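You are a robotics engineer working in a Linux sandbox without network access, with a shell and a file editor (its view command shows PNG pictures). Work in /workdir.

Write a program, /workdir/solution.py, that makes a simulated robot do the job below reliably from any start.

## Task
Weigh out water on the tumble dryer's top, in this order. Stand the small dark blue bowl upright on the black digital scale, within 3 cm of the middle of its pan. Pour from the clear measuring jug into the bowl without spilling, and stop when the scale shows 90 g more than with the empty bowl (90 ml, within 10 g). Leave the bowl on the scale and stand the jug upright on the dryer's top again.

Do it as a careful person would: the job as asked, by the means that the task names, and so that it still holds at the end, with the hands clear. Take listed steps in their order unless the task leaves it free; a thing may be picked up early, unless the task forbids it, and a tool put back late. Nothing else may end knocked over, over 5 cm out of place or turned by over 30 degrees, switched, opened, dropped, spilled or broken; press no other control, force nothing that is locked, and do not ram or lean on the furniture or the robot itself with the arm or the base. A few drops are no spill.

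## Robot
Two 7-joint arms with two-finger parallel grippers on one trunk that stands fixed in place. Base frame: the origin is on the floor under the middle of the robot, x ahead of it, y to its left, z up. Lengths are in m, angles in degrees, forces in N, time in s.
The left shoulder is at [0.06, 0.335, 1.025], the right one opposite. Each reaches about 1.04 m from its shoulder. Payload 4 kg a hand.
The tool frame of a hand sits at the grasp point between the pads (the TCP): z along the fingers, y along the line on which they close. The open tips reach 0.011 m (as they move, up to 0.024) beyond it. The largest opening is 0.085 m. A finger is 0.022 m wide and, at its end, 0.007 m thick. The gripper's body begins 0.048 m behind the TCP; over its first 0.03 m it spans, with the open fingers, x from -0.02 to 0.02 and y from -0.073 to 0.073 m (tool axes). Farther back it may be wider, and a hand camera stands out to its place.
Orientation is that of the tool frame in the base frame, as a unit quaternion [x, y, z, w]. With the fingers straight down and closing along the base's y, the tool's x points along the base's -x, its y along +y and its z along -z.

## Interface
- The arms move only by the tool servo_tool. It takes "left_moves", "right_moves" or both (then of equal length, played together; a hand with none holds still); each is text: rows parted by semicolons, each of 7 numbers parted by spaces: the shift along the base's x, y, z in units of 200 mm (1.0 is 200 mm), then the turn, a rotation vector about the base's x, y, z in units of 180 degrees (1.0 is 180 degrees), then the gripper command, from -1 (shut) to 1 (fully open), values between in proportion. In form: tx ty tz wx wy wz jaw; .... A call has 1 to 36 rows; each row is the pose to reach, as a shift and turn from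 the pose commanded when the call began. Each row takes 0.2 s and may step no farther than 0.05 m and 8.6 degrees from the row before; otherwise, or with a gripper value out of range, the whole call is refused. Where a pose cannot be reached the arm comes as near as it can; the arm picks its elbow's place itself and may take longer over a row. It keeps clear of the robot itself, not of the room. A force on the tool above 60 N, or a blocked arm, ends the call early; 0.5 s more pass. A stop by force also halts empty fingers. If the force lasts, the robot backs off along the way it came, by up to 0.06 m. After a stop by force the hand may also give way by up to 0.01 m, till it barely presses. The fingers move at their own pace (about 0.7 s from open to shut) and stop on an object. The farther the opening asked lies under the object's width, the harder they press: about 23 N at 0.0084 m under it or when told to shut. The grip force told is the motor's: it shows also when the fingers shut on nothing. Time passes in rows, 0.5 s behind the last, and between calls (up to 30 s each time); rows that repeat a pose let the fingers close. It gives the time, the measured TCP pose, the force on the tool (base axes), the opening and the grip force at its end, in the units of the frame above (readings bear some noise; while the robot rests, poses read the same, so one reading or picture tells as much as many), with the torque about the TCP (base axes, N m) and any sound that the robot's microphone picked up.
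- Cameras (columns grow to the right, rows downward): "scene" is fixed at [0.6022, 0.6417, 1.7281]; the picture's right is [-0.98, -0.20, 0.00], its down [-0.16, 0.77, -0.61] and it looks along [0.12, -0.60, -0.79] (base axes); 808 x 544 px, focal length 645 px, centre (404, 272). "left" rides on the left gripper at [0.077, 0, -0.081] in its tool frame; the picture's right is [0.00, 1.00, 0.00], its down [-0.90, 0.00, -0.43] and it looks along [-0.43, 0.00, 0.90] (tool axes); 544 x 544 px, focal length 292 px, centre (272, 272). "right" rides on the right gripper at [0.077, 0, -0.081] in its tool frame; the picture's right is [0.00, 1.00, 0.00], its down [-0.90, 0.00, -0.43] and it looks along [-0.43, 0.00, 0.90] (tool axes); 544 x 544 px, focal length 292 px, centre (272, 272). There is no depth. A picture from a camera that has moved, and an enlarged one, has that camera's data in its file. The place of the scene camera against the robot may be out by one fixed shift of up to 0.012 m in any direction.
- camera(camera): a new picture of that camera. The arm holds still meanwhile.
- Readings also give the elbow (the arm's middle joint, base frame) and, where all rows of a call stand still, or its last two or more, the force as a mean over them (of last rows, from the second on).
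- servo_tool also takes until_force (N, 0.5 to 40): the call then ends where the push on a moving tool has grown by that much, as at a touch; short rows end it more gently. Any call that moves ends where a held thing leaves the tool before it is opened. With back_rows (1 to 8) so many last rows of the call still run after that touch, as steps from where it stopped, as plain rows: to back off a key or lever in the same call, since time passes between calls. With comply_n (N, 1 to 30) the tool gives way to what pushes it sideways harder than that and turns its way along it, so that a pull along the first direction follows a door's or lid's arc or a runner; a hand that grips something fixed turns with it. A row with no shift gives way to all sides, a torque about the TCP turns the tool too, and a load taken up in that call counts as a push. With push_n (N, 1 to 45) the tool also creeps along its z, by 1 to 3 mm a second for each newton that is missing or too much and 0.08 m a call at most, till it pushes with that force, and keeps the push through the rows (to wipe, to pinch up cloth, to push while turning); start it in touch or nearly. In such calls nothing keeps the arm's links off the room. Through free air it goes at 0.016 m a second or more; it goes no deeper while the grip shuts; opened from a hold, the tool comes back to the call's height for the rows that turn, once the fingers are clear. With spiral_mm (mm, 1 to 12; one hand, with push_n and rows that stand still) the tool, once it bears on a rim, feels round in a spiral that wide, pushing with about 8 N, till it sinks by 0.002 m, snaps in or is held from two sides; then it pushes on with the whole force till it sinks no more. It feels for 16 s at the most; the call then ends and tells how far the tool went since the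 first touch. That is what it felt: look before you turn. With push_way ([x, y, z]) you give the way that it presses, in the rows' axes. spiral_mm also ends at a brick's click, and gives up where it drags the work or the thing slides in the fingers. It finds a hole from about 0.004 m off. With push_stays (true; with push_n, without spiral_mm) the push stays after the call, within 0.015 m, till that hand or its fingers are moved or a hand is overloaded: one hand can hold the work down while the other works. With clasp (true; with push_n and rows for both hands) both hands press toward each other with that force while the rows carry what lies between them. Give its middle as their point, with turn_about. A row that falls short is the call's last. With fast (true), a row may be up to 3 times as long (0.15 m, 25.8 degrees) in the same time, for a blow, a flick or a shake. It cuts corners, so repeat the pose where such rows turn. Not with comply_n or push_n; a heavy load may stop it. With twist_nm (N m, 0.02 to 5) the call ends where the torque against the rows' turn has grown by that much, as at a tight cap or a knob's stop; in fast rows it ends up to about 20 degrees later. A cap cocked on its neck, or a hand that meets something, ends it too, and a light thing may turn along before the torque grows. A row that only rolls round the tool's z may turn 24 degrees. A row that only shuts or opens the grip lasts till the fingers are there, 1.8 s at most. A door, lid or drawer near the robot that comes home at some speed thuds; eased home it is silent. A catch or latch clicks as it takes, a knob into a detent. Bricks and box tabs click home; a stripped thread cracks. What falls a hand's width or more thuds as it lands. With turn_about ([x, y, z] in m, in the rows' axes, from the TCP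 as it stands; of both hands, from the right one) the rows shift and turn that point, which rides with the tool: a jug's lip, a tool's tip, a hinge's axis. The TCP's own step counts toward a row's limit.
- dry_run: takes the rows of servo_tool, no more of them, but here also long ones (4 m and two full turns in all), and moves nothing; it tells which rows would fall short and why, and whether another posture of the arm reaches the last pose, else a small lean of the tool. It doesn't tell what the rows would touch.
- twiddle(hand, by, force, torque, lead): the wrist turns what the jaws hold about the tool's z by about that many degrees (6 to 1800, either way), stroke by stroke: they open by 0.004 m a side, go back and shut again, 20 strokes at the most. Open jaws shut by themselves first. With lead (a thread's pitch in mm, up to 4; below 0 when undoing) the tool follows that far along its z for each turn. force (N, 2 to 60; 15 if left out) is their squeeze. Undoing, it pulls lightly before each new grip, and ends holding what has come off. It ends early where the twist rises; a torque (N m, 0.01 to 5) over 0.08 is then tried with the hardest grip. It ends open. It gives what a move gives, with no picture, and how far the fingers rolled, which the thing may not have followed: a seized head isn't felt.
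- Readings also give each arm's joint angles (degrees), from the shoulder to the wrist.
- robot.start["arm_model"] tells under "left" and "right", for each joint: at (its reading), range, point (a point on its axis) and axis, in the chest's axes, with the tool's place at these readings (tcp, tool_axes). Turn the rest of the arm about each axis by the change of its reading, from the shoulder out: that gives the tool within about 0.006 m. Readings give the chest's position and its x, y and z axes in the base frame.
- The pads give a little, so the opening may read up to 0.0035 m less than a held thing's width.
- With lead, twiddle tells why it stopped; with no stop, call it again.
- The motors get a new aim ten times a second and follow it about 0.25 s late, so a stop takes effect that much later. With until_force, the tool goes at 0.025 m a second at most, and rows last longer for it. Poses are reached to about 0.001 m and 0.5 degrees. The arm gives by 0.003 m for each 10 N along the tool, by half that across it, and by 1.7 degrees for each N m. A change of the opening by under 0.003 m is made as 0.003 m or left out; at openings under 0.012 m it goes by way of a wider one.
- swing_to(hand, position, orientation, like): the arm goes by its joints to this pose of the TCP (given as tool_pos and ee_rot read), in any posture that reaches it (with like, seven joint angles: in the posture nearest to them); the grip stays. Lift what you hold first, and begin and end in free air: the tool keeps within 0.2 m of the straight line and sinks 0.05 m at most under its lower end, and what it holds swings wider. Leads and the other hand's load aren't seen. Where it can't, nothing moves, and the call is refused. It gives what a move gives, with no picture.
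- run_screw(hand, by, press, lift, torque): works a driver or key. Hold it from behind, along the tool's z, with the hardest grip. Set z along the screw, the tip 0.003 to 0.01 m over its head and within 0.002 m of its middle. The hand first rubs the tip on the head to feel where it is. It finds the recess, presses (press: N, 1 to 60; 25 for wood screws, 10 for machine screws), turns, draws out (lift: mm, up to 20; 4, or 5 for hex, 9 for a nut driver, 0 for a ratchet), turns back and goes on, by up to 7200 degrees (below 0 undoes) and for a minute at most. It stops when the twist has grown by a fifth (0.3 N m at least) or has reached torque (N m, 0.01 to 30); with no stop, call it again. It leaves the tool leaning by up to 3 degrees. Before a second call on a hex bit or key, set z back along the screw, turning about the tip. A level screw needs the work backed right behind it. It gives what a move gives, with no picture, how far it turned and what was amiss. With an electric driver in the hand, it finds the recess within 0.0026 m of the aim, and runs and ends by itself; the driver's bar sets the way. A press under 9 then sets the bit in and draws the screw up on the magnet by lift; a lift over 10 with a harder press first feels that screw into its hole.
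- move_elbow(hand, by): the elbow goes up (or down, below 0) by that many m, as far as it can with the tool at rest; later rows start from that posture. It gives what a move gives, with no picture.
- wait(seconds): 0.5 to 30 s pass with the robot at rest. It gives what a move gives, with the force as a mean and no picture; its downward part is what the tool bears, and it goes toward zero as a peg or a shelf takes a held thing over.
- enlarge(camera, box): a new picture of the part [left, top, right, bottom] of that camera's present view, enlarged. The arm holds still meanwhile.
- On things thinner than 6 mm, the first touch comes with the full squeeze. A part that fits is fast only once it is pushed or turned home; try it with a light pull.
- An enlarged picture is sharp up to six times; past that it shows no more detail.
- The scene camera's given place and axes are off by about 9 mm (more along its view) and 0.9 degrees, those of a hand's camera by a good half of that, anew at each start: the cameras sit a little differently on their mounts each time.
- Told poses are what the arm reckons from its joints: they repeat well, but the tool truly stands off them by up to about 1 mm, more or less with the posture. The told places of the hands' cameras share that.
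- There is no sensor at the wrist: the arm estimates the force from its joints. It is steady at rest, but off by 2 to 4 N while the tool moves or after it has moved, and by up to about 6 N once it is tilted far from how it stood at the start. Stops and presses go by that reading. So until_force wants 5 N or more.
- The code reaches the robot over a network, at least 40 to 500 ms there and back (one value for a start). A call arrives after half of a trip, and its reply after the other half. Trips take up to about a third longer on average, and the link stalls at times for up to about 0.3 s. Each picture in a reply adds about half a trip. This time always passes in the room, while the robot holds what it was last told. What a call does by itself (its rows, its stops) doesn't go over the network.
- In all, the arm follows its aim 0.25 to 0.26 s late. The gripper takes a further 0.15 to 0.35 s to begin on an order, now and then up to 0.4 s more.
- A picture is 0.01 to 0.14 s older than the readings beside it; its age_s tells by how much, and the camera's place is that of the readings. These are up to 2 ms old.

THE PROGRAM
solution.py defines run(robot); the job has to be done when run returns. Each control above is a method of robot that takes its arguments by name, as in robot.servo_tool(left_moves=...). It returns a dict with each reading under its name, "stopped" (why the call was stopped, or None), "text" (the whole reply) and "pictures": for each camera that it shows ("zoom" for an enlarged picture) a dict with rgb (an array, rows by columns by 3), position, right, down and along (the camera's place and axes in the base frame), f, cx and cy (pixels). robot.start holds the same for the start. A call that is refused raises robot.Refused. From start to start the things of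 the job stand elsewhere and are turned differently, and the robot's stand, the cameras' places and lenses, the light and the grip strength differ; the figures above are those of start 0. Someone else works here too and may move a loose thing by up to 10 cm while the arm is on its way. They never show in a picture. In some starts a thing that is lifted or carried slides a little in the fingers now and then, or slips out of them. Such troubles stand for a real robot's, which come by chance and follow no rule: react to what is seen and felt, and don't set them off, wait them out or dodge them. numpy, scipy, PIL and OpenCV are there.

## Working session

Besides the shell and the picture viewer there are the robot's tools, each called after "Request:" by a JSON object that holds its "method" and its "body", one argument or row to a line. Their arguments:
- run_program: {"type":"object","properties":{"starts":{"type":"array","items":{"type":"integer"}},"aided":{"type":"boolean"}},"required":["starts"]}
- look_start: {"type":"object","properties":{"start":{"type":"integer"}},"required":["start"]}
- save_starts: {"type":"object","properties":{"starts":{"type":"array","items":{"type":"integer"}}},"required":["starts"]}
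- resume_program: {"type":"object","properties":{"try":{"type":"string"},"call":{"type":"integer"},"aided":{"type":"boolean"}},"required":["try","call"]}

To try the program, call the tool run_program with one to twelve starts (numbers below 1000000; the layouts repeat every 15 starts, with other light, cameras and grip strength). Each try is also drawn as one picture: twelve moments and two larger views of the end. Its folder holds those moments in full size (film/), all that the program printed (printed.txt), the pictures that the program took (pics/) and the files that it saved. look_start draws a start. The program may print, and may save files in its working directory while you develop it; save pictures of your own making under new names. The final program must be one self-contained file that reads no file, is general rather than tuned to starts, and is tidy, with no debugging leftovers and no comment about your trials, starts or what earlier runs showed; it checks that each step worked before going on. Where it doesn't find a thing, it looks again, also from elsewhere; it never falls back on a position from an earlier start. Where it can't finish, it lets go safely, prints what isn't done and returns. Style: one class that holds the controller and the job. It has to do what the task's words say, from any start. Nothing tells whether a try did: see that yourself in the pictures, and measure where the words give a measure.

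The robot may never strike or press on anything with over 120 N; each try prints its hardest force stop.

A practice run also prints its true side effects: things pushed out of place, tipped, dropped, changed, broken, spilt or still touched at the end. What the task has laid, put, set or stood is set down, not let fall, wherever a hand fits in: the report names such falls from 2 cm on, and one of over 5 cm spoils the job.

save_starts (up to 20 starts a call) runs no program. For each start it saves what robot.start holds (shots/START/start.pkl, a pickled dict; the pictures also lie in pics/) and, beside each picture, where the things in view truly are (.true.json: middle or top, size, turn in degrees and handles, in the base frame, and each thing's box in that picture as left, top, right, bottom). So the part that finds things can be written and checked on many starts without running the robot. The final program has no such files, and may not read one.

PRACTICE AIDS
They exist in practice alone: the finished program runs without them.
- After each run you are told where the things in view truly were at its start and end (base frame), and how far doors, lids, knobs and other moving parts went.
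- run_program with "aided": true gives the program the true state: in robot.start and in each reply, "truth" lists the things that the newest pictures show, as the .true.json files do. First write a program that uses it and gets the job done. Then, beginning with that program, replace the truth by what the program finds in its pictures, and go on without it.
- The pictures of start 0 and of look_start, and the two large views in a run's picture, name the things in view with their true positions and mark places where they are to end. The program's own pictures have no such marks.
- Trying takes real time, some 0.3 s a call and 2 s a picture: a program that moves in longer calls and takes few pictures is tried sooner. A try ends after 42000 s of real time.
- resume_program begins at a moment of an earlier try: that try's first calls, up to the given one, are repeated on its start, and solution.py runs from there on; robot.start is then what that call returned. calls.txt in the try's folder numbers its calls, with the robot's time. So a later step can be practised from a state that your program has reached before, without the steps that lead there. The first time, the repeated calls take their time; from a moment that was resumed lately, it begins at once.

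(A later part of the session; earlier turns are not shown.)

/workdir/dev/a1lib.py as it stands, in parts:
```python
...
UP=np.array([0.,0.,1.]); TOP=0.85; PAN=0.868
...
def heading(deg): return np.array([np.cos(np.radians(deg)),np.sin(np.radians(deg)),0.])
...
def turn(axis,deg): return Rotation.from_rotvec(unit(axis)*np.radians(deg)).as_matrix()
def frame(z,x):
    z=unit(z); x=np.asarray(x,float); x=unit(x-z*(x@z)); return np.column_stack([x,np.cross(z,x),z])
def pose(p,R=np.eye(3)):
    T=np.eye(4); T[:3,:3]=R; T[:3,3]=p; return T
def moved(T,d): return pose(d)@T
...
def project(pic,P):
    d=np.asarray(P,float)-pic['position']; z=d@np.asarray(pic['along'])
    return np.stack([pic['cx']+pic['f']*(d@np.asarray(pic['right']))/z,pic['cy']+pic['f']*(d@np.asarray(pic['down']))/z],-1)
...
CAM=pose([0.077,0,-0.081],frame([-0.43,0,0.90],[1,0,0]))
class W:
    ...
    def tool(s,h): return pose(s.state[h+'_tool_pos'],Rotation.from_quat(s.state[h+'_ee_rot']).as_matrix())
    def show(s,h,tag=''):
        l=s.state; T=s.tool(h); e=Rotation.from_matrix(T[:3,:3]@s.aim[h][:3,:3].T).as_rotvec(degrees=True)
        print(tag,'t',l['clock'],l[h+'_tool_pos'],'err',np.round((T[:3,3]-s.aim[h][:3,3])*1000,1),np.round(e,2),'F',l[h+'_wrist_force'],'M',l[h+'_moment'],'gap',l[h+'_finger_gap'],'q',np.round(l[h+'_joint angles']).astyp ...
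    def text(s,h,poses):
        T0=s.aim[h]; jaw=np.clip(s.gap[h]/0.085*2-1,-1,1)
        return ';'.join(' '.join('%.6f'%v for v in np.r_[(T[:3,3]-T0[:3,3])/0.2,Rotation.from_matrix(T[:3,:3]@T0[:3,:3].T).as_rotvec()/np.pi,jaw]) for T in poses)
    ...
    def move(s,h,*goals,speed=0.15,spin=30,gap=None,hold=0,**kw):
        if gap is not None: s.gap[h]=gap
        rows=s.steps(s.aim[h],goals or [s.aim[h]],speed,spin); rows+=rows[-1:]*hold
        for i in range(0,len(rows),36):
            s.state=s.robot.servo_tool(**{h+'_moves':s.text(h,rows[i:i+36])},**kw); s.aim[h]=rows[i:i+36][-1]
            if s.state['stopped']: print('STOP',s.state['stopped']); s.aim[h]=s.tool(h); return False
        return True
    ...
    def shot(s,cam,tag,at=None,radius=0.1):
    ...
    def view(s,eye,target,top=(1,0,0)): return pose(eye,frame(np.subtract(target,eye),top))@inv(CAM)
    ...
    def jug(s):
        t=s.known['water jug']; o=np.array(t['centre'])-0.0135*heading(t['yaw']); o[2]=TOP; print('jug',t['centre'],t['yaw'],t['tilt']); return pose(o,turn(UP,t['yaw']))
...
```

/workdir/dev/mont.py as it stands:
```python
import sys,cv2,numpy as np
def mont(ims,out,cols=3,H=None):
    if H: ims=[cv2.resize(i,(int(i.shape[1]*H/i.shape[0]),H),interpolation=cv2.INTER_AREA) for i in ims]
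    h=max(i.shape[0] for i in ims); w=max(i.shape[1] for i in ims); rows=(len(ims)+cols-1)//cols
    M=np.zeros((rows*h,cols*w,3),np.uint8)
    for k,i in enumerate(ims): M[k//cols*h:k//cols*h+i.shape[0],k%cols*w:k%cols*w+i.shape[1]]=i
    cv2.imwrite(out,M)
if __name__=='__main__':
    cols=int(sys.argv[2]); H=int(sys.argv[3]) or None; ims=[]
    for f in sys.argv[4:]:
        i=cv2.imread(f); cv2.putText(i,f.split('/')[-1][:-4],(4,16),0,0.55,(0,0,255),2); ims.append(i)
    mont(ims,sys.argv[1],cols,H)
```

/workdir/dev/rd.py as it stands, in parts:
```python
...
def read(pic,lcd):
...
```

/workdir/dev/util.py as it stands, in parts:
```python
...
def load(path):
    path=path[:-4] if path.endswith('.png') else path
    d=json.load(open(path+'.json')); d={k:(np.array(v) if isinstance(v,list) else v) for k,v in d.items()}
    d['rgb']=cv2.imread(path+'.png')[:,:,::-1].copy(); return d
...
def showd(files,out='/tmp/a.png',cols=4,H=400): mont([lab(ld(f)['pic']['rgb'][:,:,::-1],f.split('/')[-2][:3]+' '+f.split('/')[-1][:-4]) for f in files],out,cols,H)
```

View /tmp/a.png

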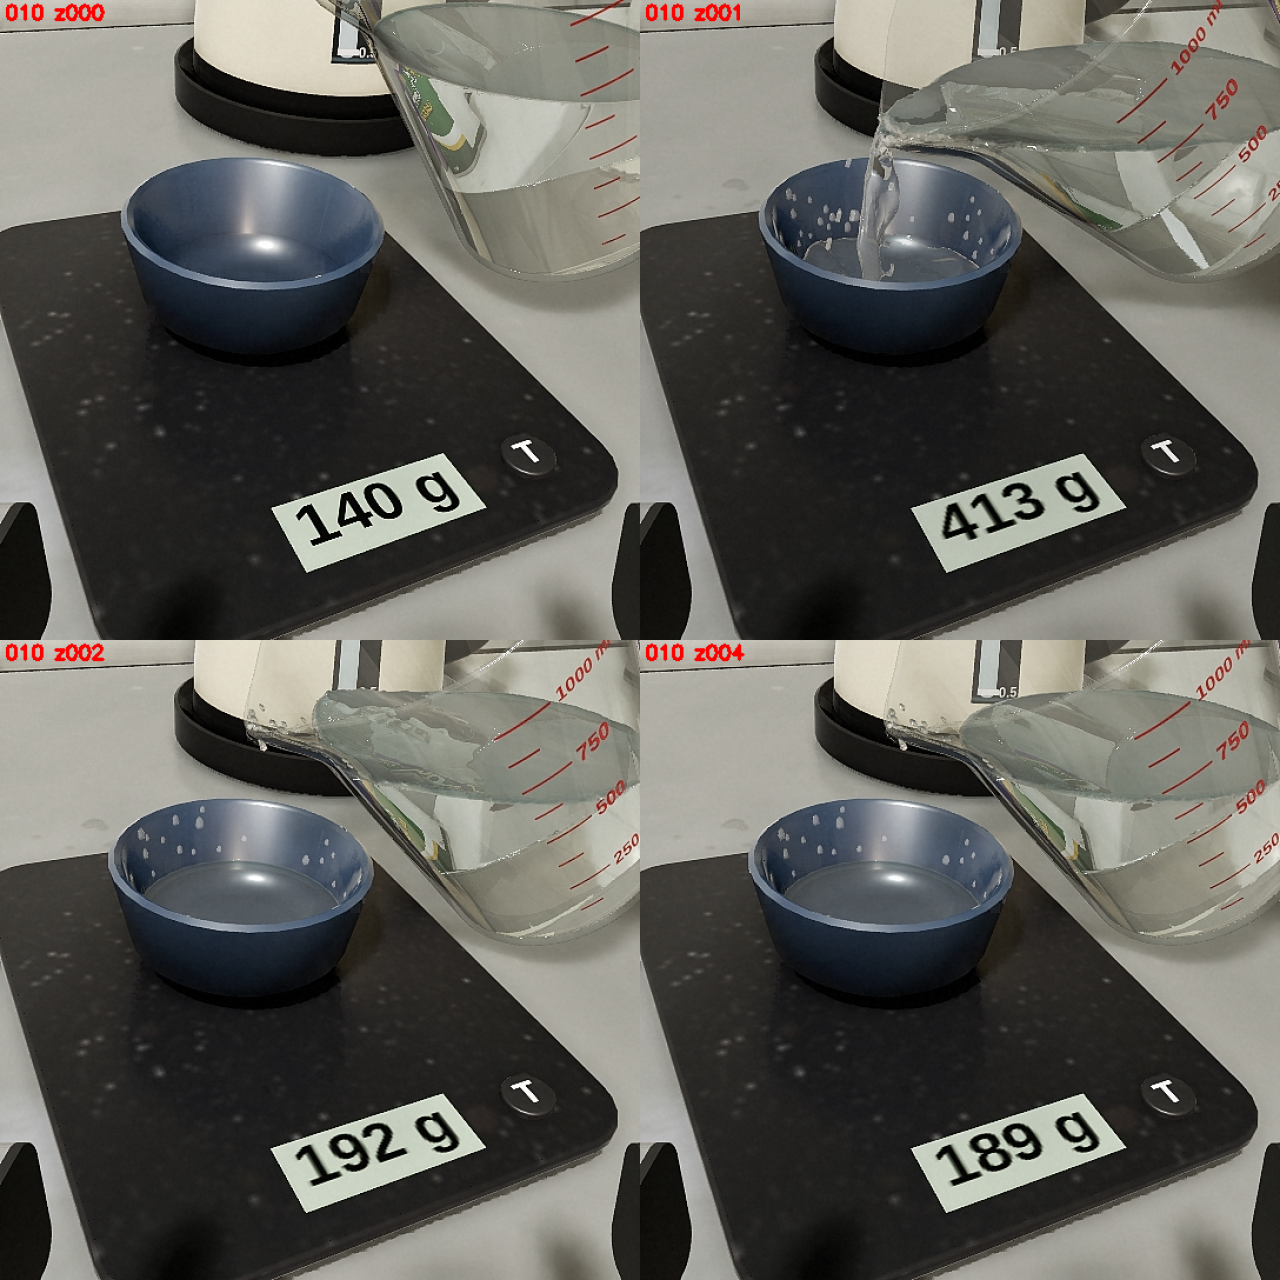

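```bash
cd /workdir/dev; sed -n 79,112p ../runs/009*/calls.txt | tr '\n' ';'; cat > flow.py <<'E'
import numpy as np
from scipy.optimize import least_squares
def sim(knots,par,dt=0.05):
    th0,A,k,p=par; t=np.arange(knots[0][0],knots[-1][0],dt); th=np.interp(t-0.25,*zip(*knots)); v=0; out=[]
    for a in th:
        x=A*(np.tan(np.radians(a))-np.tan(np.radians(th0)))-v; v+=dt*k*(max(x,0)/100)**p; out.append(v)
    return t,np.array(out)
K9=[(144,43.5)]
for te,a in [(146.8,45),(148.7,46.5),(157.7,48),(169.5,49.5),(182.1,51)]: K9+=[(te-0.95,K9[-1][1]),(te-0.55,a)]
K9+=[(193.3,51),(193.9,43),(196,43)]
R9=[(147.1,140),(149.0,143),(150.8,144),(152.6,145),(154.4,146),(156.2,146),(158,151),(160.2,158),(162,159),(163.8,161),(168.1,165),(169.8,170),(172.1,181),(173.9,187),(175.7,192),(180,199),(182.4,211),(184.6,222),(186.4,226),(188.2,229),(192.5,234)]
K10=[(135.9,40),(137.55,52),(138.6,52),(139.2,40),(141,40)]
def res(par):
    t,v=sim(K9,par); r=[np.interp(a-0.25,t,v)-(g-140)*1.02 for a,g in R9]; return np.r_[r,(sim(K10,par)[1][-1]-49)*2]
if __name__=='__main__':
    f=least_squares(res,[44.5,560,12,2.5]); print(f.x,f.fun.round(1))
E
python3 flow.py
```

```text
79 129.9 s camera;80 133.0 s servo_tool;81 133.3 s enlarge;82 135.9 s servo_tool;83 136.2 s enlarge;84 138.3 s servo_tool;85 138.6 s enlarge;86 140.0 s servo_tool;87 140.3 s enlarge;88 141.7 s servo_tool;89 142.0 s enlarge;90 143.3 s servo_tool;91 143.7 s enlarge;92 145.1 s servo_tool;93 145.4 s enlarge;94 146.8 s servo_tool;95 147.2 s enlarge;96 148.7 s servo_tool;97 149.0 s enlarge;98 150.5 s wait;99 150.8 s enlarge;100 152.2 s wait;101 152.5 s enlarge;102 153.9 s wait;103 154.3 s enlarge;104 155.8 s wait;105 156.1 s enlarge;106 157.7 s servo_tool;107 158.0 s enlarge;108 158.4 s enlarge;109 159.9 s wait;110 160.2 s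 enlarge;111 161.7 s wait;112 162.0 s enlarge;[4.13735398e+01 6.38862578e+02 5.96873626e-01 4.99334063e+00] [ 0.1 -2.2 -1.6 -1.1 -0.7  0.6 -2.  -3.3 -0.4  1.   3.6  2.7  1.   0.5
  0.2  1.7 -4.2 -4.6 -2.1  0.2  4.7  0.2]/workdir/dev/flow.py:6: RuntimeWarning: overflow encountered in scalar power
  x=A*(np.tan(np.radians(a))-np.tan(np.radians(th0)))-v; v+=dt*k*(max(x,0)/100)**p; out.append(v)
```

```bash
cd /workdir/dev; cat > p3.py <<'E'
def pour_pose(s,tilt,ahead=0.0,clear=0.012):
    P=90; R=turn(heading(P+90),tilt-3)@turn(UP,P+180); Rt=turn(heading(P+90),tilt)@turn(UP,P+180); lip=np.array([-0.073,0,0.145])
    c,n=np.cos(np.radians(tilt)),np.sin(np.radians(tilt)); back,down=0.023*c+0.145*n,0.145*c-0.023*n
    z=max(0.85+down,0.911+(0.044+ahead)*down/back)+clear
    L=s.B+heading(P)*ahead; L[2]=z
    return pose(L-Rt@lip+Rt@s.G[:3,3],R@s.G[:3,:3])
X=np.linspace(1,300,300); F=X-(X**-1.5+2.84e-4)**(-2/3)
def run(robot):
    r=robot.camera(camera='left'); robot.start['pictures'].update(r['pictures'])
    s=W(robot); h='right'
    s.P=np.array([0.768,0.07,0.868]); s.B=np.array([0.768,0.069,PAN]); pitch=np.radians(15); z=np.array([0,np.cos(pitch),-np.sin(pitch)])
    s.G=pose(np.array([0.095,0,0.100])-0.010*z,frame(z,UP)); s.aim[h]=s.pour_pose(30); s.gap[h]=0; lcd=s.P-[0.104,0,0]
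    s.move('left',s.view(s.P+[-0.23,0.10,0.18],s.P+[-0.04,-0.04,0.04],top=(1,-0.4,1)))
    mid=s.P+[-0.05,-0.005,0.025]; keep=[]
    def rd():
        C=s.tool('left')@CAM; base=dict(robot.start['pictures']['left'],position=C[:3,3],right=C[:3,1],down=-C[:3,0],along=C[:3,2])
        u,v=project(base,mid); w=115
        pic=robot.enlarge(camera='left',box=[int(u-w),int(v-w),int(u+w),int(v+w)])['pictures']['zoom']; keep.append(pic); g=read(pic,lcd); print('read',g,flush=True); return g
    zero=rd(); s.shot('left','t30'); s.shot('right','t30')
    s.move(h,*[pour_pose(s,t) for t in (34,37,40)],spin=8); at=40
    base=560*np.tan(np.radians(44.5)); got=0
    for k in range(6):
        rest=90-got
        if rest<4: break
        want=17 if k==0 else rest if rest<=30 else min(50,0.65*rest)
        th=np.degrees(np.arctan((base+np.interp(want,F,X))/560))
        rows=[pour_pose(s,t) for t in np.linspace(at,th,max(4,int(np.ceil((th-at)/2.2)))+1)[1:]]+[pour_pose(s,th)]*6+[pour_pose(s,th-3.5),pour_pose(s,th-7)]; at=th-7
        s.state=robot.servo_tool(right_moves=s.text(h,rows)); s.aim[h]=rows[-1]; s.show(h,'pulse')
        rd(); g=rd()-zero; m=g-got; got=g
        base=560*np.tan(np.radians(th))-np.interp(m,F,X)+m
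        print('theta %.2f want %.1f got %d total %d base %.1f base-got %.1f'%(th,want,m,got,base,base-got),flush=True)
    s.shot('left','after'); s.shot('right','after')
    J=pose([0.718,-0.14,TOP],turn(UP,-90)); D=J@s.G
    T=pour_pose(s,30); s.move(h,T,moved(D,UP*0.03),spin=20,speed=0.08); s.show(h,'upright'); s.shot('left','upright'); s.shot('right','upright'); s.jug()
    s.move(h,moved(D,UP*0.008),speed=0.04); s.show(h,'near')
    s.move(h,moved(D,-UP*0.006),speed=0.012,until_force=10); s.show(h,'down'); print(s.tool(h)[:3,3]-D[:3,3]); s.shot('right','down'); s.jug()
    s.move(h,gap=0.028,hold=3); s.show(h,'open'); s.move(h,moved(s.aim[h],-s.aim[h][:3,2]*0.09),speed=0.06); s.show(h,'out'); s.shot('right','out'); s.jug(); rd()
    s.move(h,moved(s.aim[h],UP*0.12)); s.shot('scene','jug',J[:3,3]+UP*0.07,0.125); s.shot('left','end')
    for k,pic in enumerate(keep): pickle.dump(dict(pic=dict(pic,rgb=cv2.imencode('.png',pic['rgb'])[1])),open('z%03d.pkl'%k,'wb'))
E
cat a1lib.py rd.py p3.py > ../solution.py; python3 -c "import sys; sys.path.insert(0,'..'); import solution"
```

```text
(no output)
```

Request:
{"method": "resume_program", "body": {
  "try": "006_start11",
  "call": 78,
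  "aided": true
}}

```text
start 11: the program crashed; ended at 167 s after 28 calls; force stops 0; side effects: none; picture: runs/011_start11/film.png
truly, at the start (base frame, m): lather bowl middle [0.859, 0.218, 0.871], turned -175.0 degrees; powder scale pan top [0.768, 0.07, 0.868], turned -90.0 degrees; water jug middle [0.749, -0.139, 0.922], turned 73.0 degrees; tumble dryer top top [0.882, 0.05, 0.85], turned -90.0 degrees; powder scale tare button middle [0.664, 0.015, 0.869], slid to -0.0 (shut 0.0, open 0.002)
truly, at the end (base frame, m): lather bowl middle [0.768, 0.069, 0.889], turned -176.0 degrees; powder scale pan top [0.768, 0.07, 0.868], turned -90.0 degrees; water jug middle [0.719, -0.155, 0.922], turned -90.0 degrees; tumble dryer top top [0.882, 0.05, 0.85], turned -90.0 degrees; powder scale tare button middle [0.664, 0.015, 0.869], slid to -0.0 (shut 0.0, open 0.002); powder scale middle [0.75, 0.07, 0.859], turned -90.0 degrees; tumble dryer program dial middle [0.583, 0.055, 0.776], turned to 0.0 degrees (shut 0.0, open 315.0); tumble dryer water tank middle [0.665, 0.238, 0.768], slid to 0.0 (shut 0.0, open 0.2); tumble dryer power button middle [0.591, -0.1, 0.76], slid to -0.0 (shut 0.0, open 0.002); vinegar bowl middle [0.74, -0.41, 0.876], turned -90.0 degrees; tumble dryer start button middle [0.591, -0.205, 0.76], slid to -0.0 (shut 0.0, open 0.002); kettle switch middle [0.903, -0.128, 0.888], turned to 0.0 degrees (shut 0.0, open 14.0); washing machine soap drawer middle [0.684, -0.395, 0.77], slid to 0.0 (shut 0.0, open 0.2); kettle lid middle [1.001, -0.076, 1.065], turned to -0.0 degrees (shut 0.0, open 82.0); kettle middle [1.0, -0.104, 0.964], turned -90.0 degrees
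truly, parts that move: powder scale tare button slides from 0 (shut) to 2 (open) mm: -0 at the start, -0 to -0 on the way, -0 at the end; kettle switch turns from 0 (shut) to 14 (open) degrees: 0 at the start, 0 to 0 on the way, 0 at the end; kettle lid turns from 0 (shut) to 82 (open) degrees: -0 at the start, -0 to -0 on the way, -0 at the end; tumble dryer water tank slides from 0 (shut) to 200 (open) mm: 0 at the start, 0 to 0 on the way, 0 at the end; tumble dryer power button slides from 0 (shut) to 2 (open) mm: -0 at the start, -0 to -0 on the way, -0 at the end; tumble dryer program dial turns from 0 (shut) to 315 (open) degrees: 0 at the start, 0 to 0 on the way, 0 at the end; washing machine soap drawer slides from 0 (shut) to 200 (open) mm: 0 at the start, 0 to 0 on the way, 0 at the end; tumble dryer start button slides from 0 (shut) to 2 (open) mm: -0 at the start, -0 to -0 on the way, -0 at the end
 94 -59 -62  85] 
read 167
read 165
theta 49.47 want 17.0 got 25 total 25 base 555.0 base-got 530.0
pulse t 145.4 [0.7585, -0.0786, 1.0428] err [ 0.2  1.2 -0.9] [-0.37  0.18 -0.19] F [0.5, 1.8, -5.2] M [-0.31, 0.35, -0.27] gap 0.0099 q [ 26  45 -18  93 -60 -63  88] 
read 203
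read 203
theta 51.96 want 42.2 got 38 total 63 base 601.1 base-got 538.1
pulse t 149.7 [0.7588, -0.0786, 1.0441] err [ 0.5  0.3 -0.4] [-0.26  0.2   0.05] F [0.3, 0.4, -4.7] M [-0.31, 0.3, -0.1] gap 0.0099 q [ 27  45 -17  93 -60 -62  88] 
read 229
read 229
theta 52.54 want 27.0 got 26 total 89 base 629.4 base-got 540.4
upright t 155.1 [0.7085, -0.234, 0.9818] err [ 0.2  1.  -0.8] [-0.43  0.11 -0.19] F [-0.1, 1.4, -4.4] M [-0.7, 0.32, -0.16] gap 0.0099 q [ -5  42 -28 122 -24 -62  26] 
jug [0.718, -0.155, 0.947] -90.0 3
near t 157.6 [0.7088, -0.2341, 0.9599] err [ 0.5  0.9 -0.7] [ 0.16 -0.05 -0.02] F [0.0, 1.9, -3.3] M [-0.76, 0.59, -0.26] gap 0.0099 q [ -5  46 -28 122 -21 -66  25] 
STOP stopped in row 6 (right hand): the force on the tool changed by as much as was asked; the commanded pose now lies on the row's line, as far along as the tool got
down t 159.8 [0.7095, -0.2359, 0.9527] err [0. 0. 0.] [0. 0. 0.] F [1.3, 0.1, 0.6] M [-0.41, 0.38, -0.09] gap 0.0096 q [ -6  47 -29 122 -20 -67  22] stopped in row 6 (right hand): the force on the tool changed by as much as was asked; the commanded pose now lies on the row's line, as far along as the tool got
[ 0.00115926 -0.0009      0.00011181]
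jug [0.719, -0.155, 0.923] -90.0 0
open t 162.3 [0.7095, -0.2358, 0.9531] err [0.  0.1 0.4] [-0.48  0.16  0.07] F [0.7, 1.9, 3.1] M [-0.11, 0.48, -0.24] gap 0.0282 q [ -6  47 -28 122 -20 -67  23] 
out t 164.7 [0.6226, -0.2359, 0.9764] err [0.1 0.5 0.7] [-0.41  0.16 -0.02] F [-0.4, 2.6, 0.7] M [-0.12, 0.11, -0.33] gap 0.0282 q [ -4  40 -32 137 -25 -76  19] 
jug [0.719, -0.155, 0.922] -90.0 0
read 229
Traceback (most recent call last):
  File "solution.py", line 218, in run
    s.move(h,moved(s.aim[h],UP*0.12)); s.shot('scene','jug',J[:3,3]+UP*0.07,0.125); s.shot('left','end')
                                       ~~~~~~^^^^^^^^^^^^^^^^^^^^^^^^^^^^^^^^^^^^^
  File "solution.py", line 55, in shot
    base=s.robot.start['pictures'][cam]
         ~~~~~~~~~~~~~~~~~~~~~~~~~^^^^^
KeyError: 'scene'
```

```bash
cd /workdir/dev; ls -l --time-style=full-iso ../runs/011*/ | cut -c30-; python3 -c "
from util import *
fs=sorted(glob.glob('../runs/011*/d*.pkl')); showd([fs[k] for k in (0,1,2,4,5,7)],'/tmp/a.png',3,500)"
```

```text
060 1970-01-01 00:00:00.000000000 +0000 calls.txt
514 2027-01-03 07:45:47.437130863 +0000 d001_left_t30.pkl
915 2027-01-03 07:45:48.648216236 +0000 d002_right_t30.pkl
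822 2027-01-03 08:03:07.836573258 +0000 d003_left_after.pkl
805 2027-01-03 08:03:35.384373813 +0000 d004_right_after.pkl
628 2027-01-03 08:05:46.508268365 +0000 d005_left_upright.pkl
831 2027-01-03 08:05:47.925660635 +0000 d006_right_upright.pkl
841 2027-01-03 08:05:55.916338104 +0000 d007_right_down.pkl
524 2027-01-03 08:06:02.867997359 +0000 d008_right_out.pkl
096 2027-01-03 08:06:28.306347975 +0000 film
463 1970-01-01 00:00:00.000000000 +0000 film.png
096 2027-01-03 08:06:03.976204919 +0000 pics
657 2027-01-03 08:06:06.022545574 +0000 printed.txt
192 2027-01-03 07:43:58.063572035 +0000 solution.py
```

View /tmp/a.png

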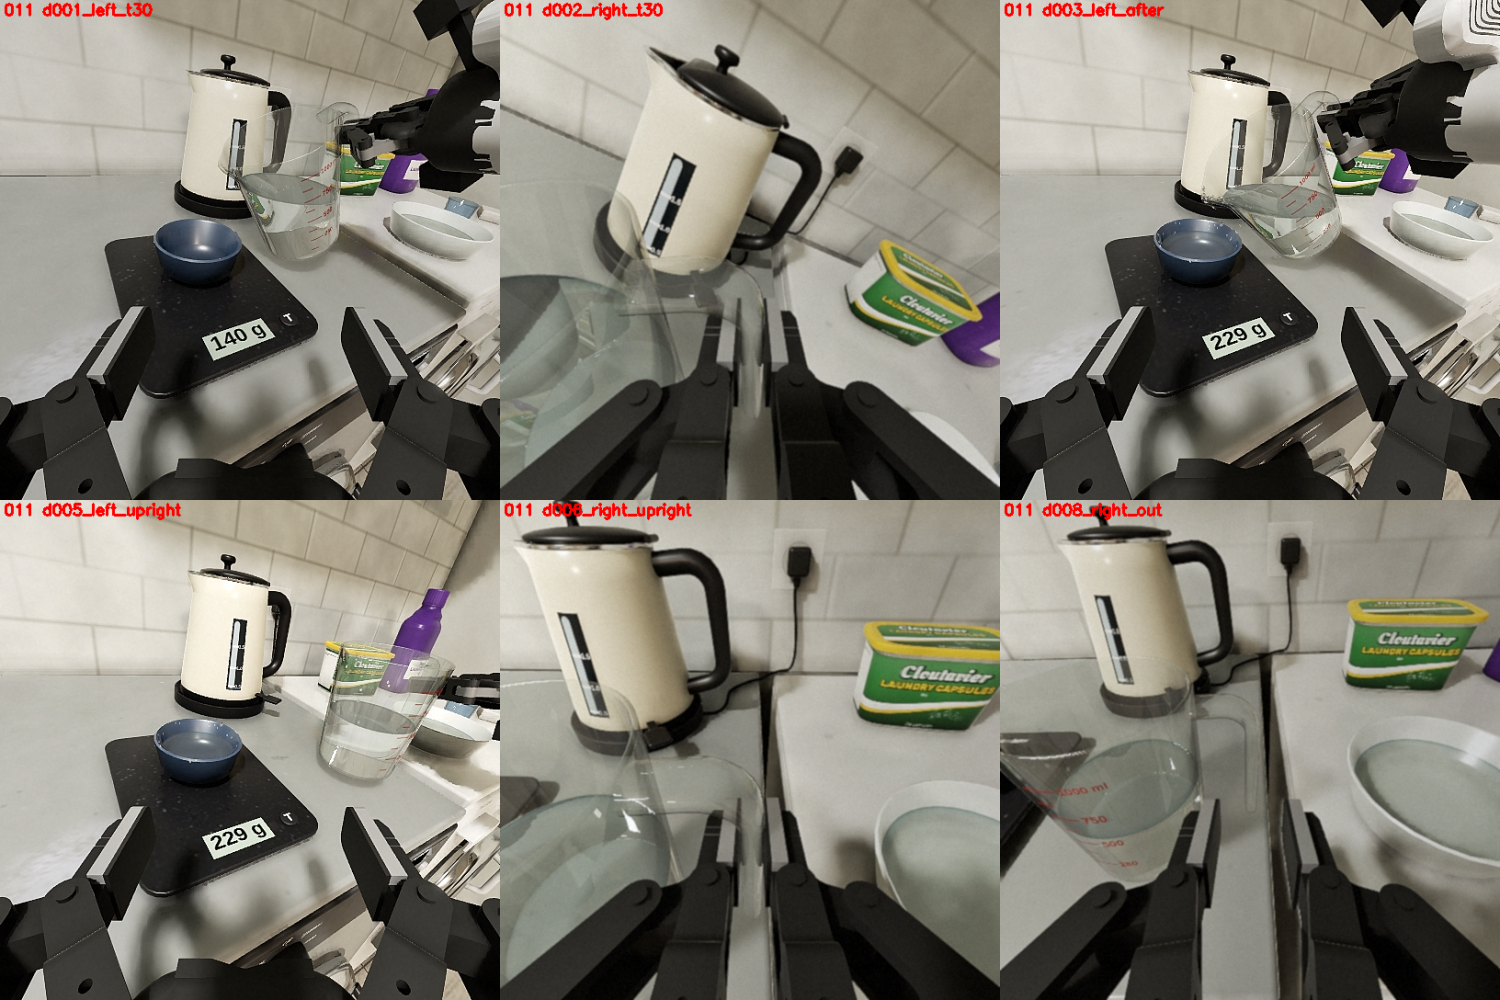

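```bash
cd /workdir/dev; python3 -c "
from util import *
fs=['../runs/006_start11/'+f+'.pkl' for f in ['d012_right_over','d014_right_jug','d015_scene_jug','d016_right_rimhover','d030_right_jug','d032_right_handlepre']]; showd(fs,'/tmp/a.png',3,544)"; ls ../runs/00[2-5]*/pics | head -80; ls ../shots/3 ../shots/3/pics
```

```text
../runs/002_start5/pics:
000_left.json
000_left.png
000_right.json
000_right.png
000_scene.json
000_scene.png
001_zoom.json
001_zoom.png
002_zoom.json
002_zoom.png
007_right.json
007_right.png

../runs/003_start5/pics:
000_left.json
000_left.png
000_right.json
000_right.png
000_scene.json
000_scene.png
003_right.json
003_right.png
004_zoom.json
004_zoom.png
007_right.json
007_right.png
008_zoom.json
008_zoom.png
011_right.json
011_right.png
012_zoom.json
012_zoom.png
016_left.json
016_left.png
017_zoom.json
017_zoom.png
019_left.json
019_left.png
020_zoom.json
020_zoom.png
024_left.json
024_left.png
025_zoom.json
025_zoom.png

../runs/004_start6/pics:
000_left.json
000_left.png
000_right.json
000_right.png
000_scene.json
000_scene.png
001_scene.json
001_scene.png
008_scene.json
008_scene.png
010_scene.json
010_scene.png
012_scene.json
012_scene.png
013_zoom.json
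013_zoom.png
016_scene.json
016_scene.png
017_right.json
017_right.png
022_scene.json
022_scene.png
027_scene.json
027_scene.png
029_scene.json
029_scene.png
031_scene.json
031_scene.png
032_zoom.json
032_zoom.png
035_scene.json
035_scene.png
036_right.json
../shots/3:
pics
start.pkl

../shots/3/pics:
000_left.json
000_left.png
000_left.true.json
000_right.json
000_right.png
000_right.true.json
000_scene.json
000_scene.png
000_scene.true.json
```

View /tmp/a.png

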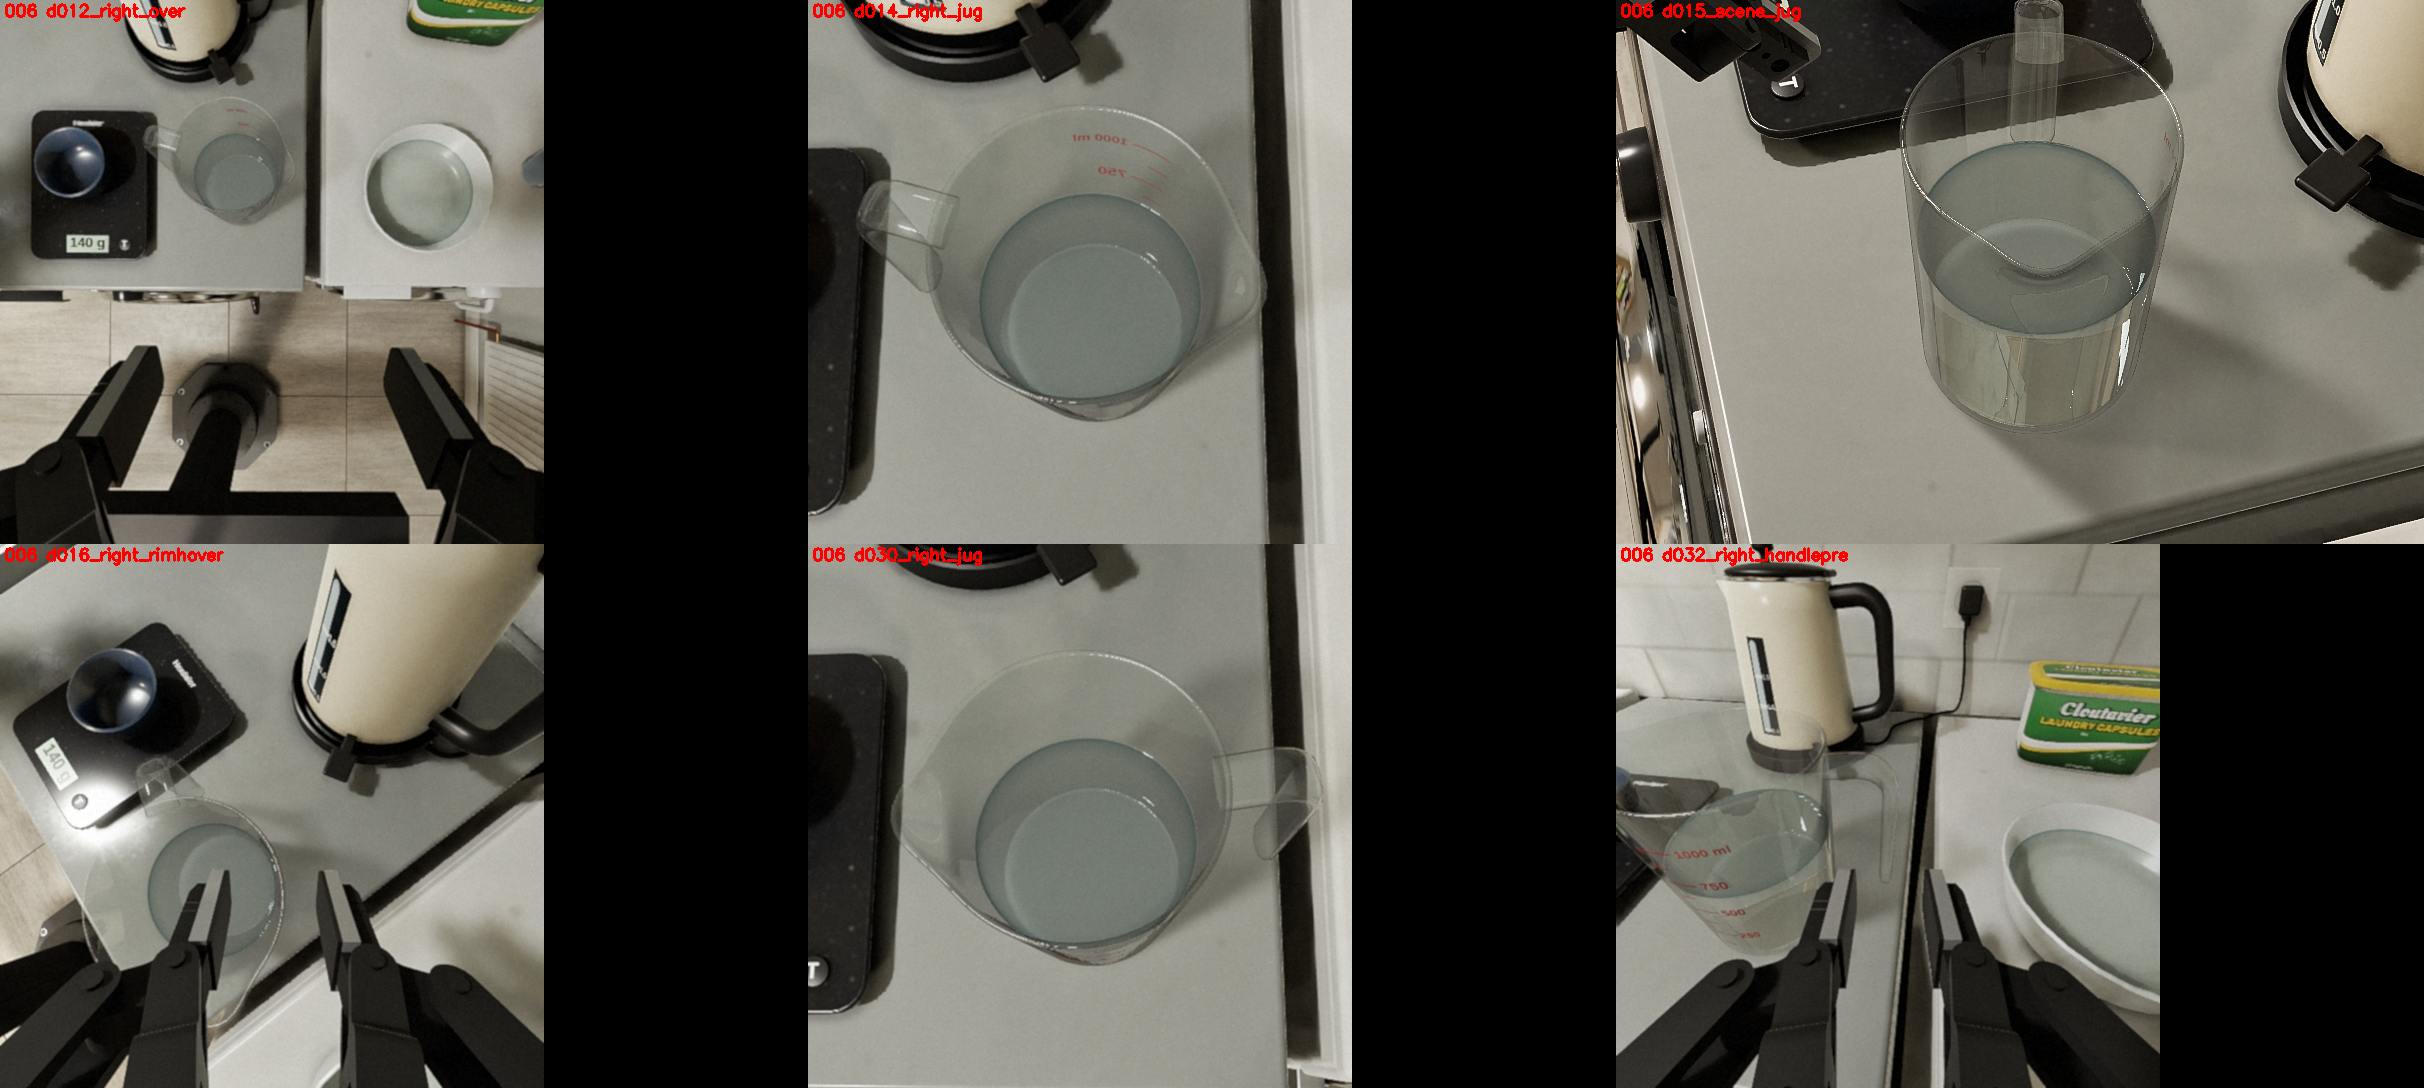

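```bash
cd /workdir/dev; grep -h dry ../runs/00[3-6]*/printed.txt | cut -c1-600 | sort | uniq -c | head; python3 - <<'E'
from util import *
for n in range(15):
    T={t['name']:t for t in (lambda j: j if isinstance(j,list) else j.get('things',j))(json.load(open('../shots/%d/pics/000_scene.true.json'%n)))}
    P=np.array(T['powder scale pan']['top']); j=T['water jug']; y=np.radians(j['yaw']); o=np.array(j['centre'])-0.0135*np.array([np.cos(y),np.sin(y),0]); b=np.array(T['lather bowl']['centre'])
    print(n,'P',P[:2],'jug',o[:2].round(3),'rel',(o-P)[:2].round(3),'yaw',j['yaw'],'bowl',b[:2],'rel',(b-P)[:2].round(3),T['lather bowl']['size'],j['size'])
s=pickle.load(open('../shots/3/start.pkl','rb')); print(s.keys()); print([(j['range']) for j in s['arm_model']['right']['joints']] if 'joints' in s['arm_model']['right'] else s['arm_model']['right'])
E
cat ../runs/006*/printed.txt | cut -c1-200 | head -40
```

```text
      3 dry {'stopped': None, 'text': 'every row is in reach', 'every row is in reach': '', 'pictures': {}}
0 P [0.768 0.07 ] jug [ 0.735 -0.175] rel [-0.033 -0.245] yaw 62.0 bowl [0.884 0.25 ] rel [0.116 0.18 ] [0.092, 0.088, 0.043] [0.173, 0.12, 0.145]
1 P [0.768 0.02 ] jug [ 0.685 -0.222] rel [-0.083 -0.242] yaw -84.0 bowl [0.695 0.184] rel [-0.073  0.164] [0.092, 0.088, 0.043] [0.173, 0.12, 0.145]
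2 P [0.768 0.07 ] jug [ 0.712 -0.192] rel [-0.056 -0.262] yaw 94.0 bowl [0.674 0.222] rel [-0.094  0.152] [0.092, 0.088, 0.043] [0.173, 0.12, 0.145]
3 P [ 0.768 -0.03 ] jug [ 0.779 -0.249] rel [ 0.011 -0.219] yaw -167.0 bowl [0.859 0.158] rel [0.091 0.188] [0.092, 0.088, 0.043] [0.173, 0.12, 0.145]
4 P [0.768 0.07 ] jug [ 0.801 -0.167] rel [ 0.033 -0.237] yaw -149.0 bowl [0.833 0.22 ] rel [0.065 0.15 ] [0.092, 0.088, 0.043] [0.173, 0.12, 0.145]
5 P [ 0.718 -0.03 ] jug [ 0.667 -0.208] rel [-0.051 -0.178] yaw -176.0 bowl [0.595 0.187] rel [-0.123  0.217] [0.092, 0.088, 0.043] [0.173, 0.12, 0.145]
6 P [0.818 0.02 ] jug [ 0.817 -0.193] rel [-0.001 -0.213] yaw -150.0 bowl [0.845 0.205] rel [0.027 0.185] [0.092, 0.088, 0.043] [0.173, 0.12, 0.145]
7 P [0.718 0.02 ] jug [ 0.651 -0.231] rel [-0.067 -0.251] yaw -16.0 bowl [0.813 0.2  ] rel [0.095 0.18 ] [0.092, 0.088, 0.043] [0.173, 0.12, 0.145]
8 P [0.718 0.07 ] jug [ 0.755 -0.124] rel [ 0.037 -0.194] yaw -77.0 bowl [0.888 0.2  ] rel [0.17 0.13] [0.092, 0.088, 0.043] [0.173, 0.12, 0.145]
9 P [0.768 0.07 ] jug [ 0.777 -0.146] rel [ 0.009 -0.216] yaw 101.0 bowl [0.798 0.288] rel [0.03  0.218] [0.092, 0.088, 0.043] [0.173, 0.12, 0.145]
10 P [0.818 0.02 ] jug [ 0.84 -0.2 ] rel [ 0.022 -0.22 ] yaw -137.0 bowl [0.981 0.244] rel [0.163 0.224] [0.092, 0.088, 0.043] [0.173, 0.12, 0.145]
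11 P [0.768 0.07 ] jug [ 0.745 -0.152] rel [-0.023 -0.222] yaw 73.0 bowl [0.859 0.218] rel [0.091 0.148] [0.092, 0.088, 0.043] [0.173, 0.12, 0.145]
12 P [0.768 0.02 ] jug [ 0.76  -0.235] rel [-0.008 -0.255] yaw 82.0 bowl [0.938 0.156] rel [0.17  0.136] [0.092, 0.088, 0.043] [0.173, 0.12, 0.145]
13 P [0.768 0.02 ] jug [ 0.688 -0.196] rel [-0.08  -0.216] yaw 154.0 bowl [0.858 0.247] rel [0.09  0.227] [0.092, 0.088, 0.043] [0.173, 0.12, 0.145]
14 P [0.768 0.07 ] jug [ 0.801 -0.169] rel [ 0.033 -0.239] yaw -89.0 bowl [0.985 0.159] rel [0.217 0.089] [0.092, 0.088, 0.043] [0.173, 0.12, 0.145]
dict_keys(['stopped', 'text', 'clock', 'left_tool_pos', 'left_ee_rot', 'left_wrist_force', 'left_moment', 'left_finger_gap', 'left_gripper_force', 'left_joint angles', 'left_elbow', 'right_tool_pos', 'right_ee_rot', 'right_wrist_force', 'right_moment', 'right_finger_gap', 'right_gripper_force', 'right_joint angles', 'right_elbow', 'chest position', 'chest axes', 'pictures', 'arm_model'])
{'at': [-16.69, 13.67, -48.69, 78.5, 10.19, 92.35, 149.22], 'range': [[-175.0, 175.0], [-126.0, 126.0], [-175.0, 175.0], [2.0, 145.0], [-175.0, 175.0], [-117.0, 117.0], [-175.0, 175.0]], 'point': [[0.06, -0.33, -0.1284], [0.0585, -0.3351, 0.0], [0.1042, -0.3555, 0.2044], [0.1486, -0.3644, 0.41], [0.3243, -0.2525, 0.4196], [0.4152, -0.1983, 0.424], [0.415, -0.198, 0.2565]], 'axis': [[0.0, 0.0, 1.0], [0.2871, 0.9579, 0.0], [-0.2263, 0.0678, -0.9717], [-0.5096, 0.8419, 0.1775], [-0.8586, -0.5111, -0.0409], [-0.5115, 0.8593, 0.0007], [0.0004, -0.0006, 1.0]], 'slides': [False, False, False, False, False, False, False], 'tcp': [0.415, -0.1979, 0.1145], 'tool_axes': [[-1.0, 0.0002, 0.0004], [0.0002, 1.0, 0.0006], [-0.0004, 0.0006, -1.0]]}
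swing t 10.1 [0.5856, 0.1503, 1.1834] err [ 0.2  0.3 -0.3] [ 0.03 -0.12 -0.11] F [0.2, 0.5, -0.1] M [-0.31, -0.06, -0.11] gap 0.0851 q [ 23  16  -3  68  12  73 -26] 
bowl grip (-20, 115, np.float64(0.6914615725227))
dry {'stopped': None, 'text': 'every row is in reach', 'every row is in reach': '', 'pictures': {}}
hover t 15.0 [0.838, 0.2541, 0.973] err [ 0.1  0.5 -0.9] [ 0.12  0.04 -0.12] F [-0.4, -0.9, 0.2] M [-0.17, -0.15, 0.01] gap 0.0365 q [  5  54   1  39  -3  63 -31] 
at t 17.9 [0.8376, 0.2539, 0.8939] err [-0.3  0.3 -0. ] [ 0.06 -0.1  -0.25] F [0.0, -0.7, 0.7] M [-0.15, 0.11, -0.01] gap 0.0368 q [  5  56   1  49  -3  51 -31] 
shut t 20.1 [0.8376, 0.2539, 0.893] err [-0.3  0.3 -0.9] [ 0.17 -0.07 -0.22] F [-0.4, -0.2, 1.1] M [-0.14, 0.08, 0.04] gap 0.0083 q [  5  56   1  49  -3  51 -31] 
{'name': 'lather bowl', 'centre': [0.86, 0.217, 0.873], 'size': [0.092, 0.088, 0.043], 'yaw': -175.0, 'tilt': 4, 'foot_top_z': [0.849, 0.898]}
lift t 22.2 [0.8379, 0.2539, 0.9297] err [0.  0.3 0.8] [ 0.17 -0.07 -0.22] F [0.7, 0.8, -0.9] M [-0.24, 0.09, -0.07] gap 0.0083 q [  5  55   1  45  -3  56 -31] 
{'name': 'lather bowl', 'centre': [0.86, 0.217, 0.91], 'size': [0.092, 0.088, 0.043], 'yaw': -175.0, 'tilt': 4, 'foot_top_z': [0.885, 0.935]}
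over t 25.4 [0.7471, 0.1062, 0.9292] err [0.2 0.6 0.3] [ 0.06 -0.1  -0.25] F [-0.1, -0.6, -1.5] M [-0.12, 0.15, 0.12] gap 0.0083 q [ 23  46   6  64   0  46 -47] 
{'name': 'lather bowl', 'centre': [0.769, 0.069, 0.909], 'size': [0.092, 0.088, 0.043], 'yaw': -175.0, 'tilt': 4, 'foot_top_z': [0.884, 0.934]}
down t 27.6 [0.7467, 0.1055, 0.912] err [-0.2 -0.1 -0.4] [ 0.17 -0.07 -0.22] F [-0.3, -1.5, -0.7] M [0.14, -0.11, 0.27] gap 0.0083 q [ 23  47   6  66   0  44 -47] 
up t 31.4 [0.7468, 0.1056, 0.9826] err [-0.1 -0.   0.7] [ 0.17 -0.07 -0.22] F [0.2, -0.7, -0.3] M [-0.04, -0.05, -0.03] gap 0.0304 q [ 23  44   6  58   0  54 -47] 
{'name': 'lather bowl', 'centre': [0.768, 0.069, 0.889], 'size': [0.092, 0.088, 0.043], 'yaw': -176.0, 'tilt': 0, 'foot_top_z': [0.868, 0.911]}
read t 34.4 [0.6498, 0.1387, 1.0949] err [0.1 0.1 0.4] [ 0.01  0.04 -0.07] F [0.5, 0.6, 1.4] M [-0.21, 0.06, -0.07] gap 0.0851 q [  9  21  -7  81  -6  46 -17] 
read t 37.5 [0.6188, 0.2414, 1.0839] err [-0.2 -1.2  0.2] [ 0.09 -0.19  0.03] F [0.7, 0.5, 0.4] M [-0.21, 0.12, -0.18] gap 0.0851 q [-27  20 -21  95 -44  47  24] 
swing t 46.4 [0.585, -0.1997, 1.1939] err [-0.4  0.3  0.2] [ 0.03  0.24 -0.11] F [-0.1, -0.1, 2.0] M [-0.13, 0.14, -0.03] gap 0.0851 q [ 24  14   9  69   5  73 -17] 
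jug [0.749, -0.139, 0.922] 73.0 0
look t 48.3 [0.6285, -0.1636, 1.1401] err [0.1 1.  0.4] [-0.12  0.17  0.09] F [-0.7, 0.4, 2.5] M [-0.03, 0.14, -0.07] gap 0.0851 q [ 27  15   8  82   8  49 -24] 
jug [0.749, -0.139, 0.922] 73.0 0
turn (np.float64(-138.0), 0.75, 35, -110, np.float64(0.6895019993335796), np.float64(54.81081875777221))
dry {'stopped': None, 'text': 'every row is in reach', 'every row is in reach': '', 'pictures': {}}
hover t 53.2 [0.7888, -0.1904, 1.0598] err [ 0.5 -0.2  0.5] [-0.05 -0.12 -0.05] F [-1.1, -0.6, 2.8] M [-0.12, -0.01, 0.04] gap 0.0358 q [ -7  51 -22  36 -12  73  50] 
shut t 58.0 [0.788, -0.1899, 0.9896] err [-0.3  0.3  0.3] [-0.26 -0.51 -0.03] F [-0.8, 1.5, 1.6] M [-0.36, -0.13, 0.03] gap 0.0064 q [ -9  52 -23  49 -12  61  54] 
jug [0.749, -0.14, 0.923] 74.0 0
lift t 60.6 [0.7892, -0.1908, 1.0033] err [ 0.9 -0.6 -1. ] [-0.07  0.24 -0.06] F [0.7, 1.3, -7.0] M [-0.52, -0.32, 0.03] gap 0.0064 q [ -9  52 -22  45 -12  65  53] 
jug [0.75, -0.14, 0.937] 74.0 1
turned t 66.6 [0.6704, -0.1727, 1.0035] err [-0.2  0.4 -0.8] [-0.06  0.97  0.01] F [0.5, 0.1, -5.7] M [-0.14, 0.54, 0.03] gap 0.0064 q [ 53  44  47  70   0  61 -71] 
jug [0.729, -0.147, 0.937] -30.0 1
down t 68.7 [0.6703, -0.1731, 0.9891] err [-0.3 -0.  -0.2] [-0.05 -0.12 -0.01] F [-0.2, -0.1, -4.9] M [-0.26, 0.52, 0.05] gap 0.0064 q [ 54  45  47  73   1  57 -73] 
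jug [0.729, -0.146, 0.922] -29.0 0
look t 75.9 [0.6007, -0.1521, 1.1409] err [0.2 0.  1.2] [-0.15  0.17  0.2 ] F [-0.2, -0.1, 3.5] M [0.02, 0.2, 0.03] gap 0.0851 q [ 49  12  32  87   2  49 -21] 
jug [0.729, -0.146, 0.922] -29.0 0
turn (np.float64(-51.0), 1, 15, -50, np.float64(0.676362379541802), np.float64(35.40782241882272))
dry {'stopped': None, 'text': 'every row is in reach', 'every row is in reach': '', 'pictures': {}}
hover t 80.7 [0.7265, -0.1954, 1.0593] err [0.4 0.9 1. ] [ 0.14 -0.28  0.07] F [0.1, 0.3, 0.4] M [-0.03, 0.01, 0.05] gap 0.0355 q [ 17  43  22  44 -21  81   9] 
shut t 86.3 [0.7258, -0.1964, 0.9886] err [-0.3 -0.1  0.3] [-0.24 -0.08  0.14] F [-2.7, 1.3, 3.0] M [-0.27, -0.04, 0.07] gap 0.0058 q [ 18  44  20  56 -21  69  11] 
jug [0.731, -0.147, 0.923] -32.0 0
lift t 88.9 [0.7265, -0.1968, 1.0031] err [ 0.4 -0.5 -0.2] [-0.25  0.04  0.15] F [-0.4, 0.6, -5.8] M [-0.52, -0.01, -0.02] gap 0.0058 q [ 18  44  20  53 -20  71  10] 
jug [0.731, -0.148, 0.937] -32.0 0
```

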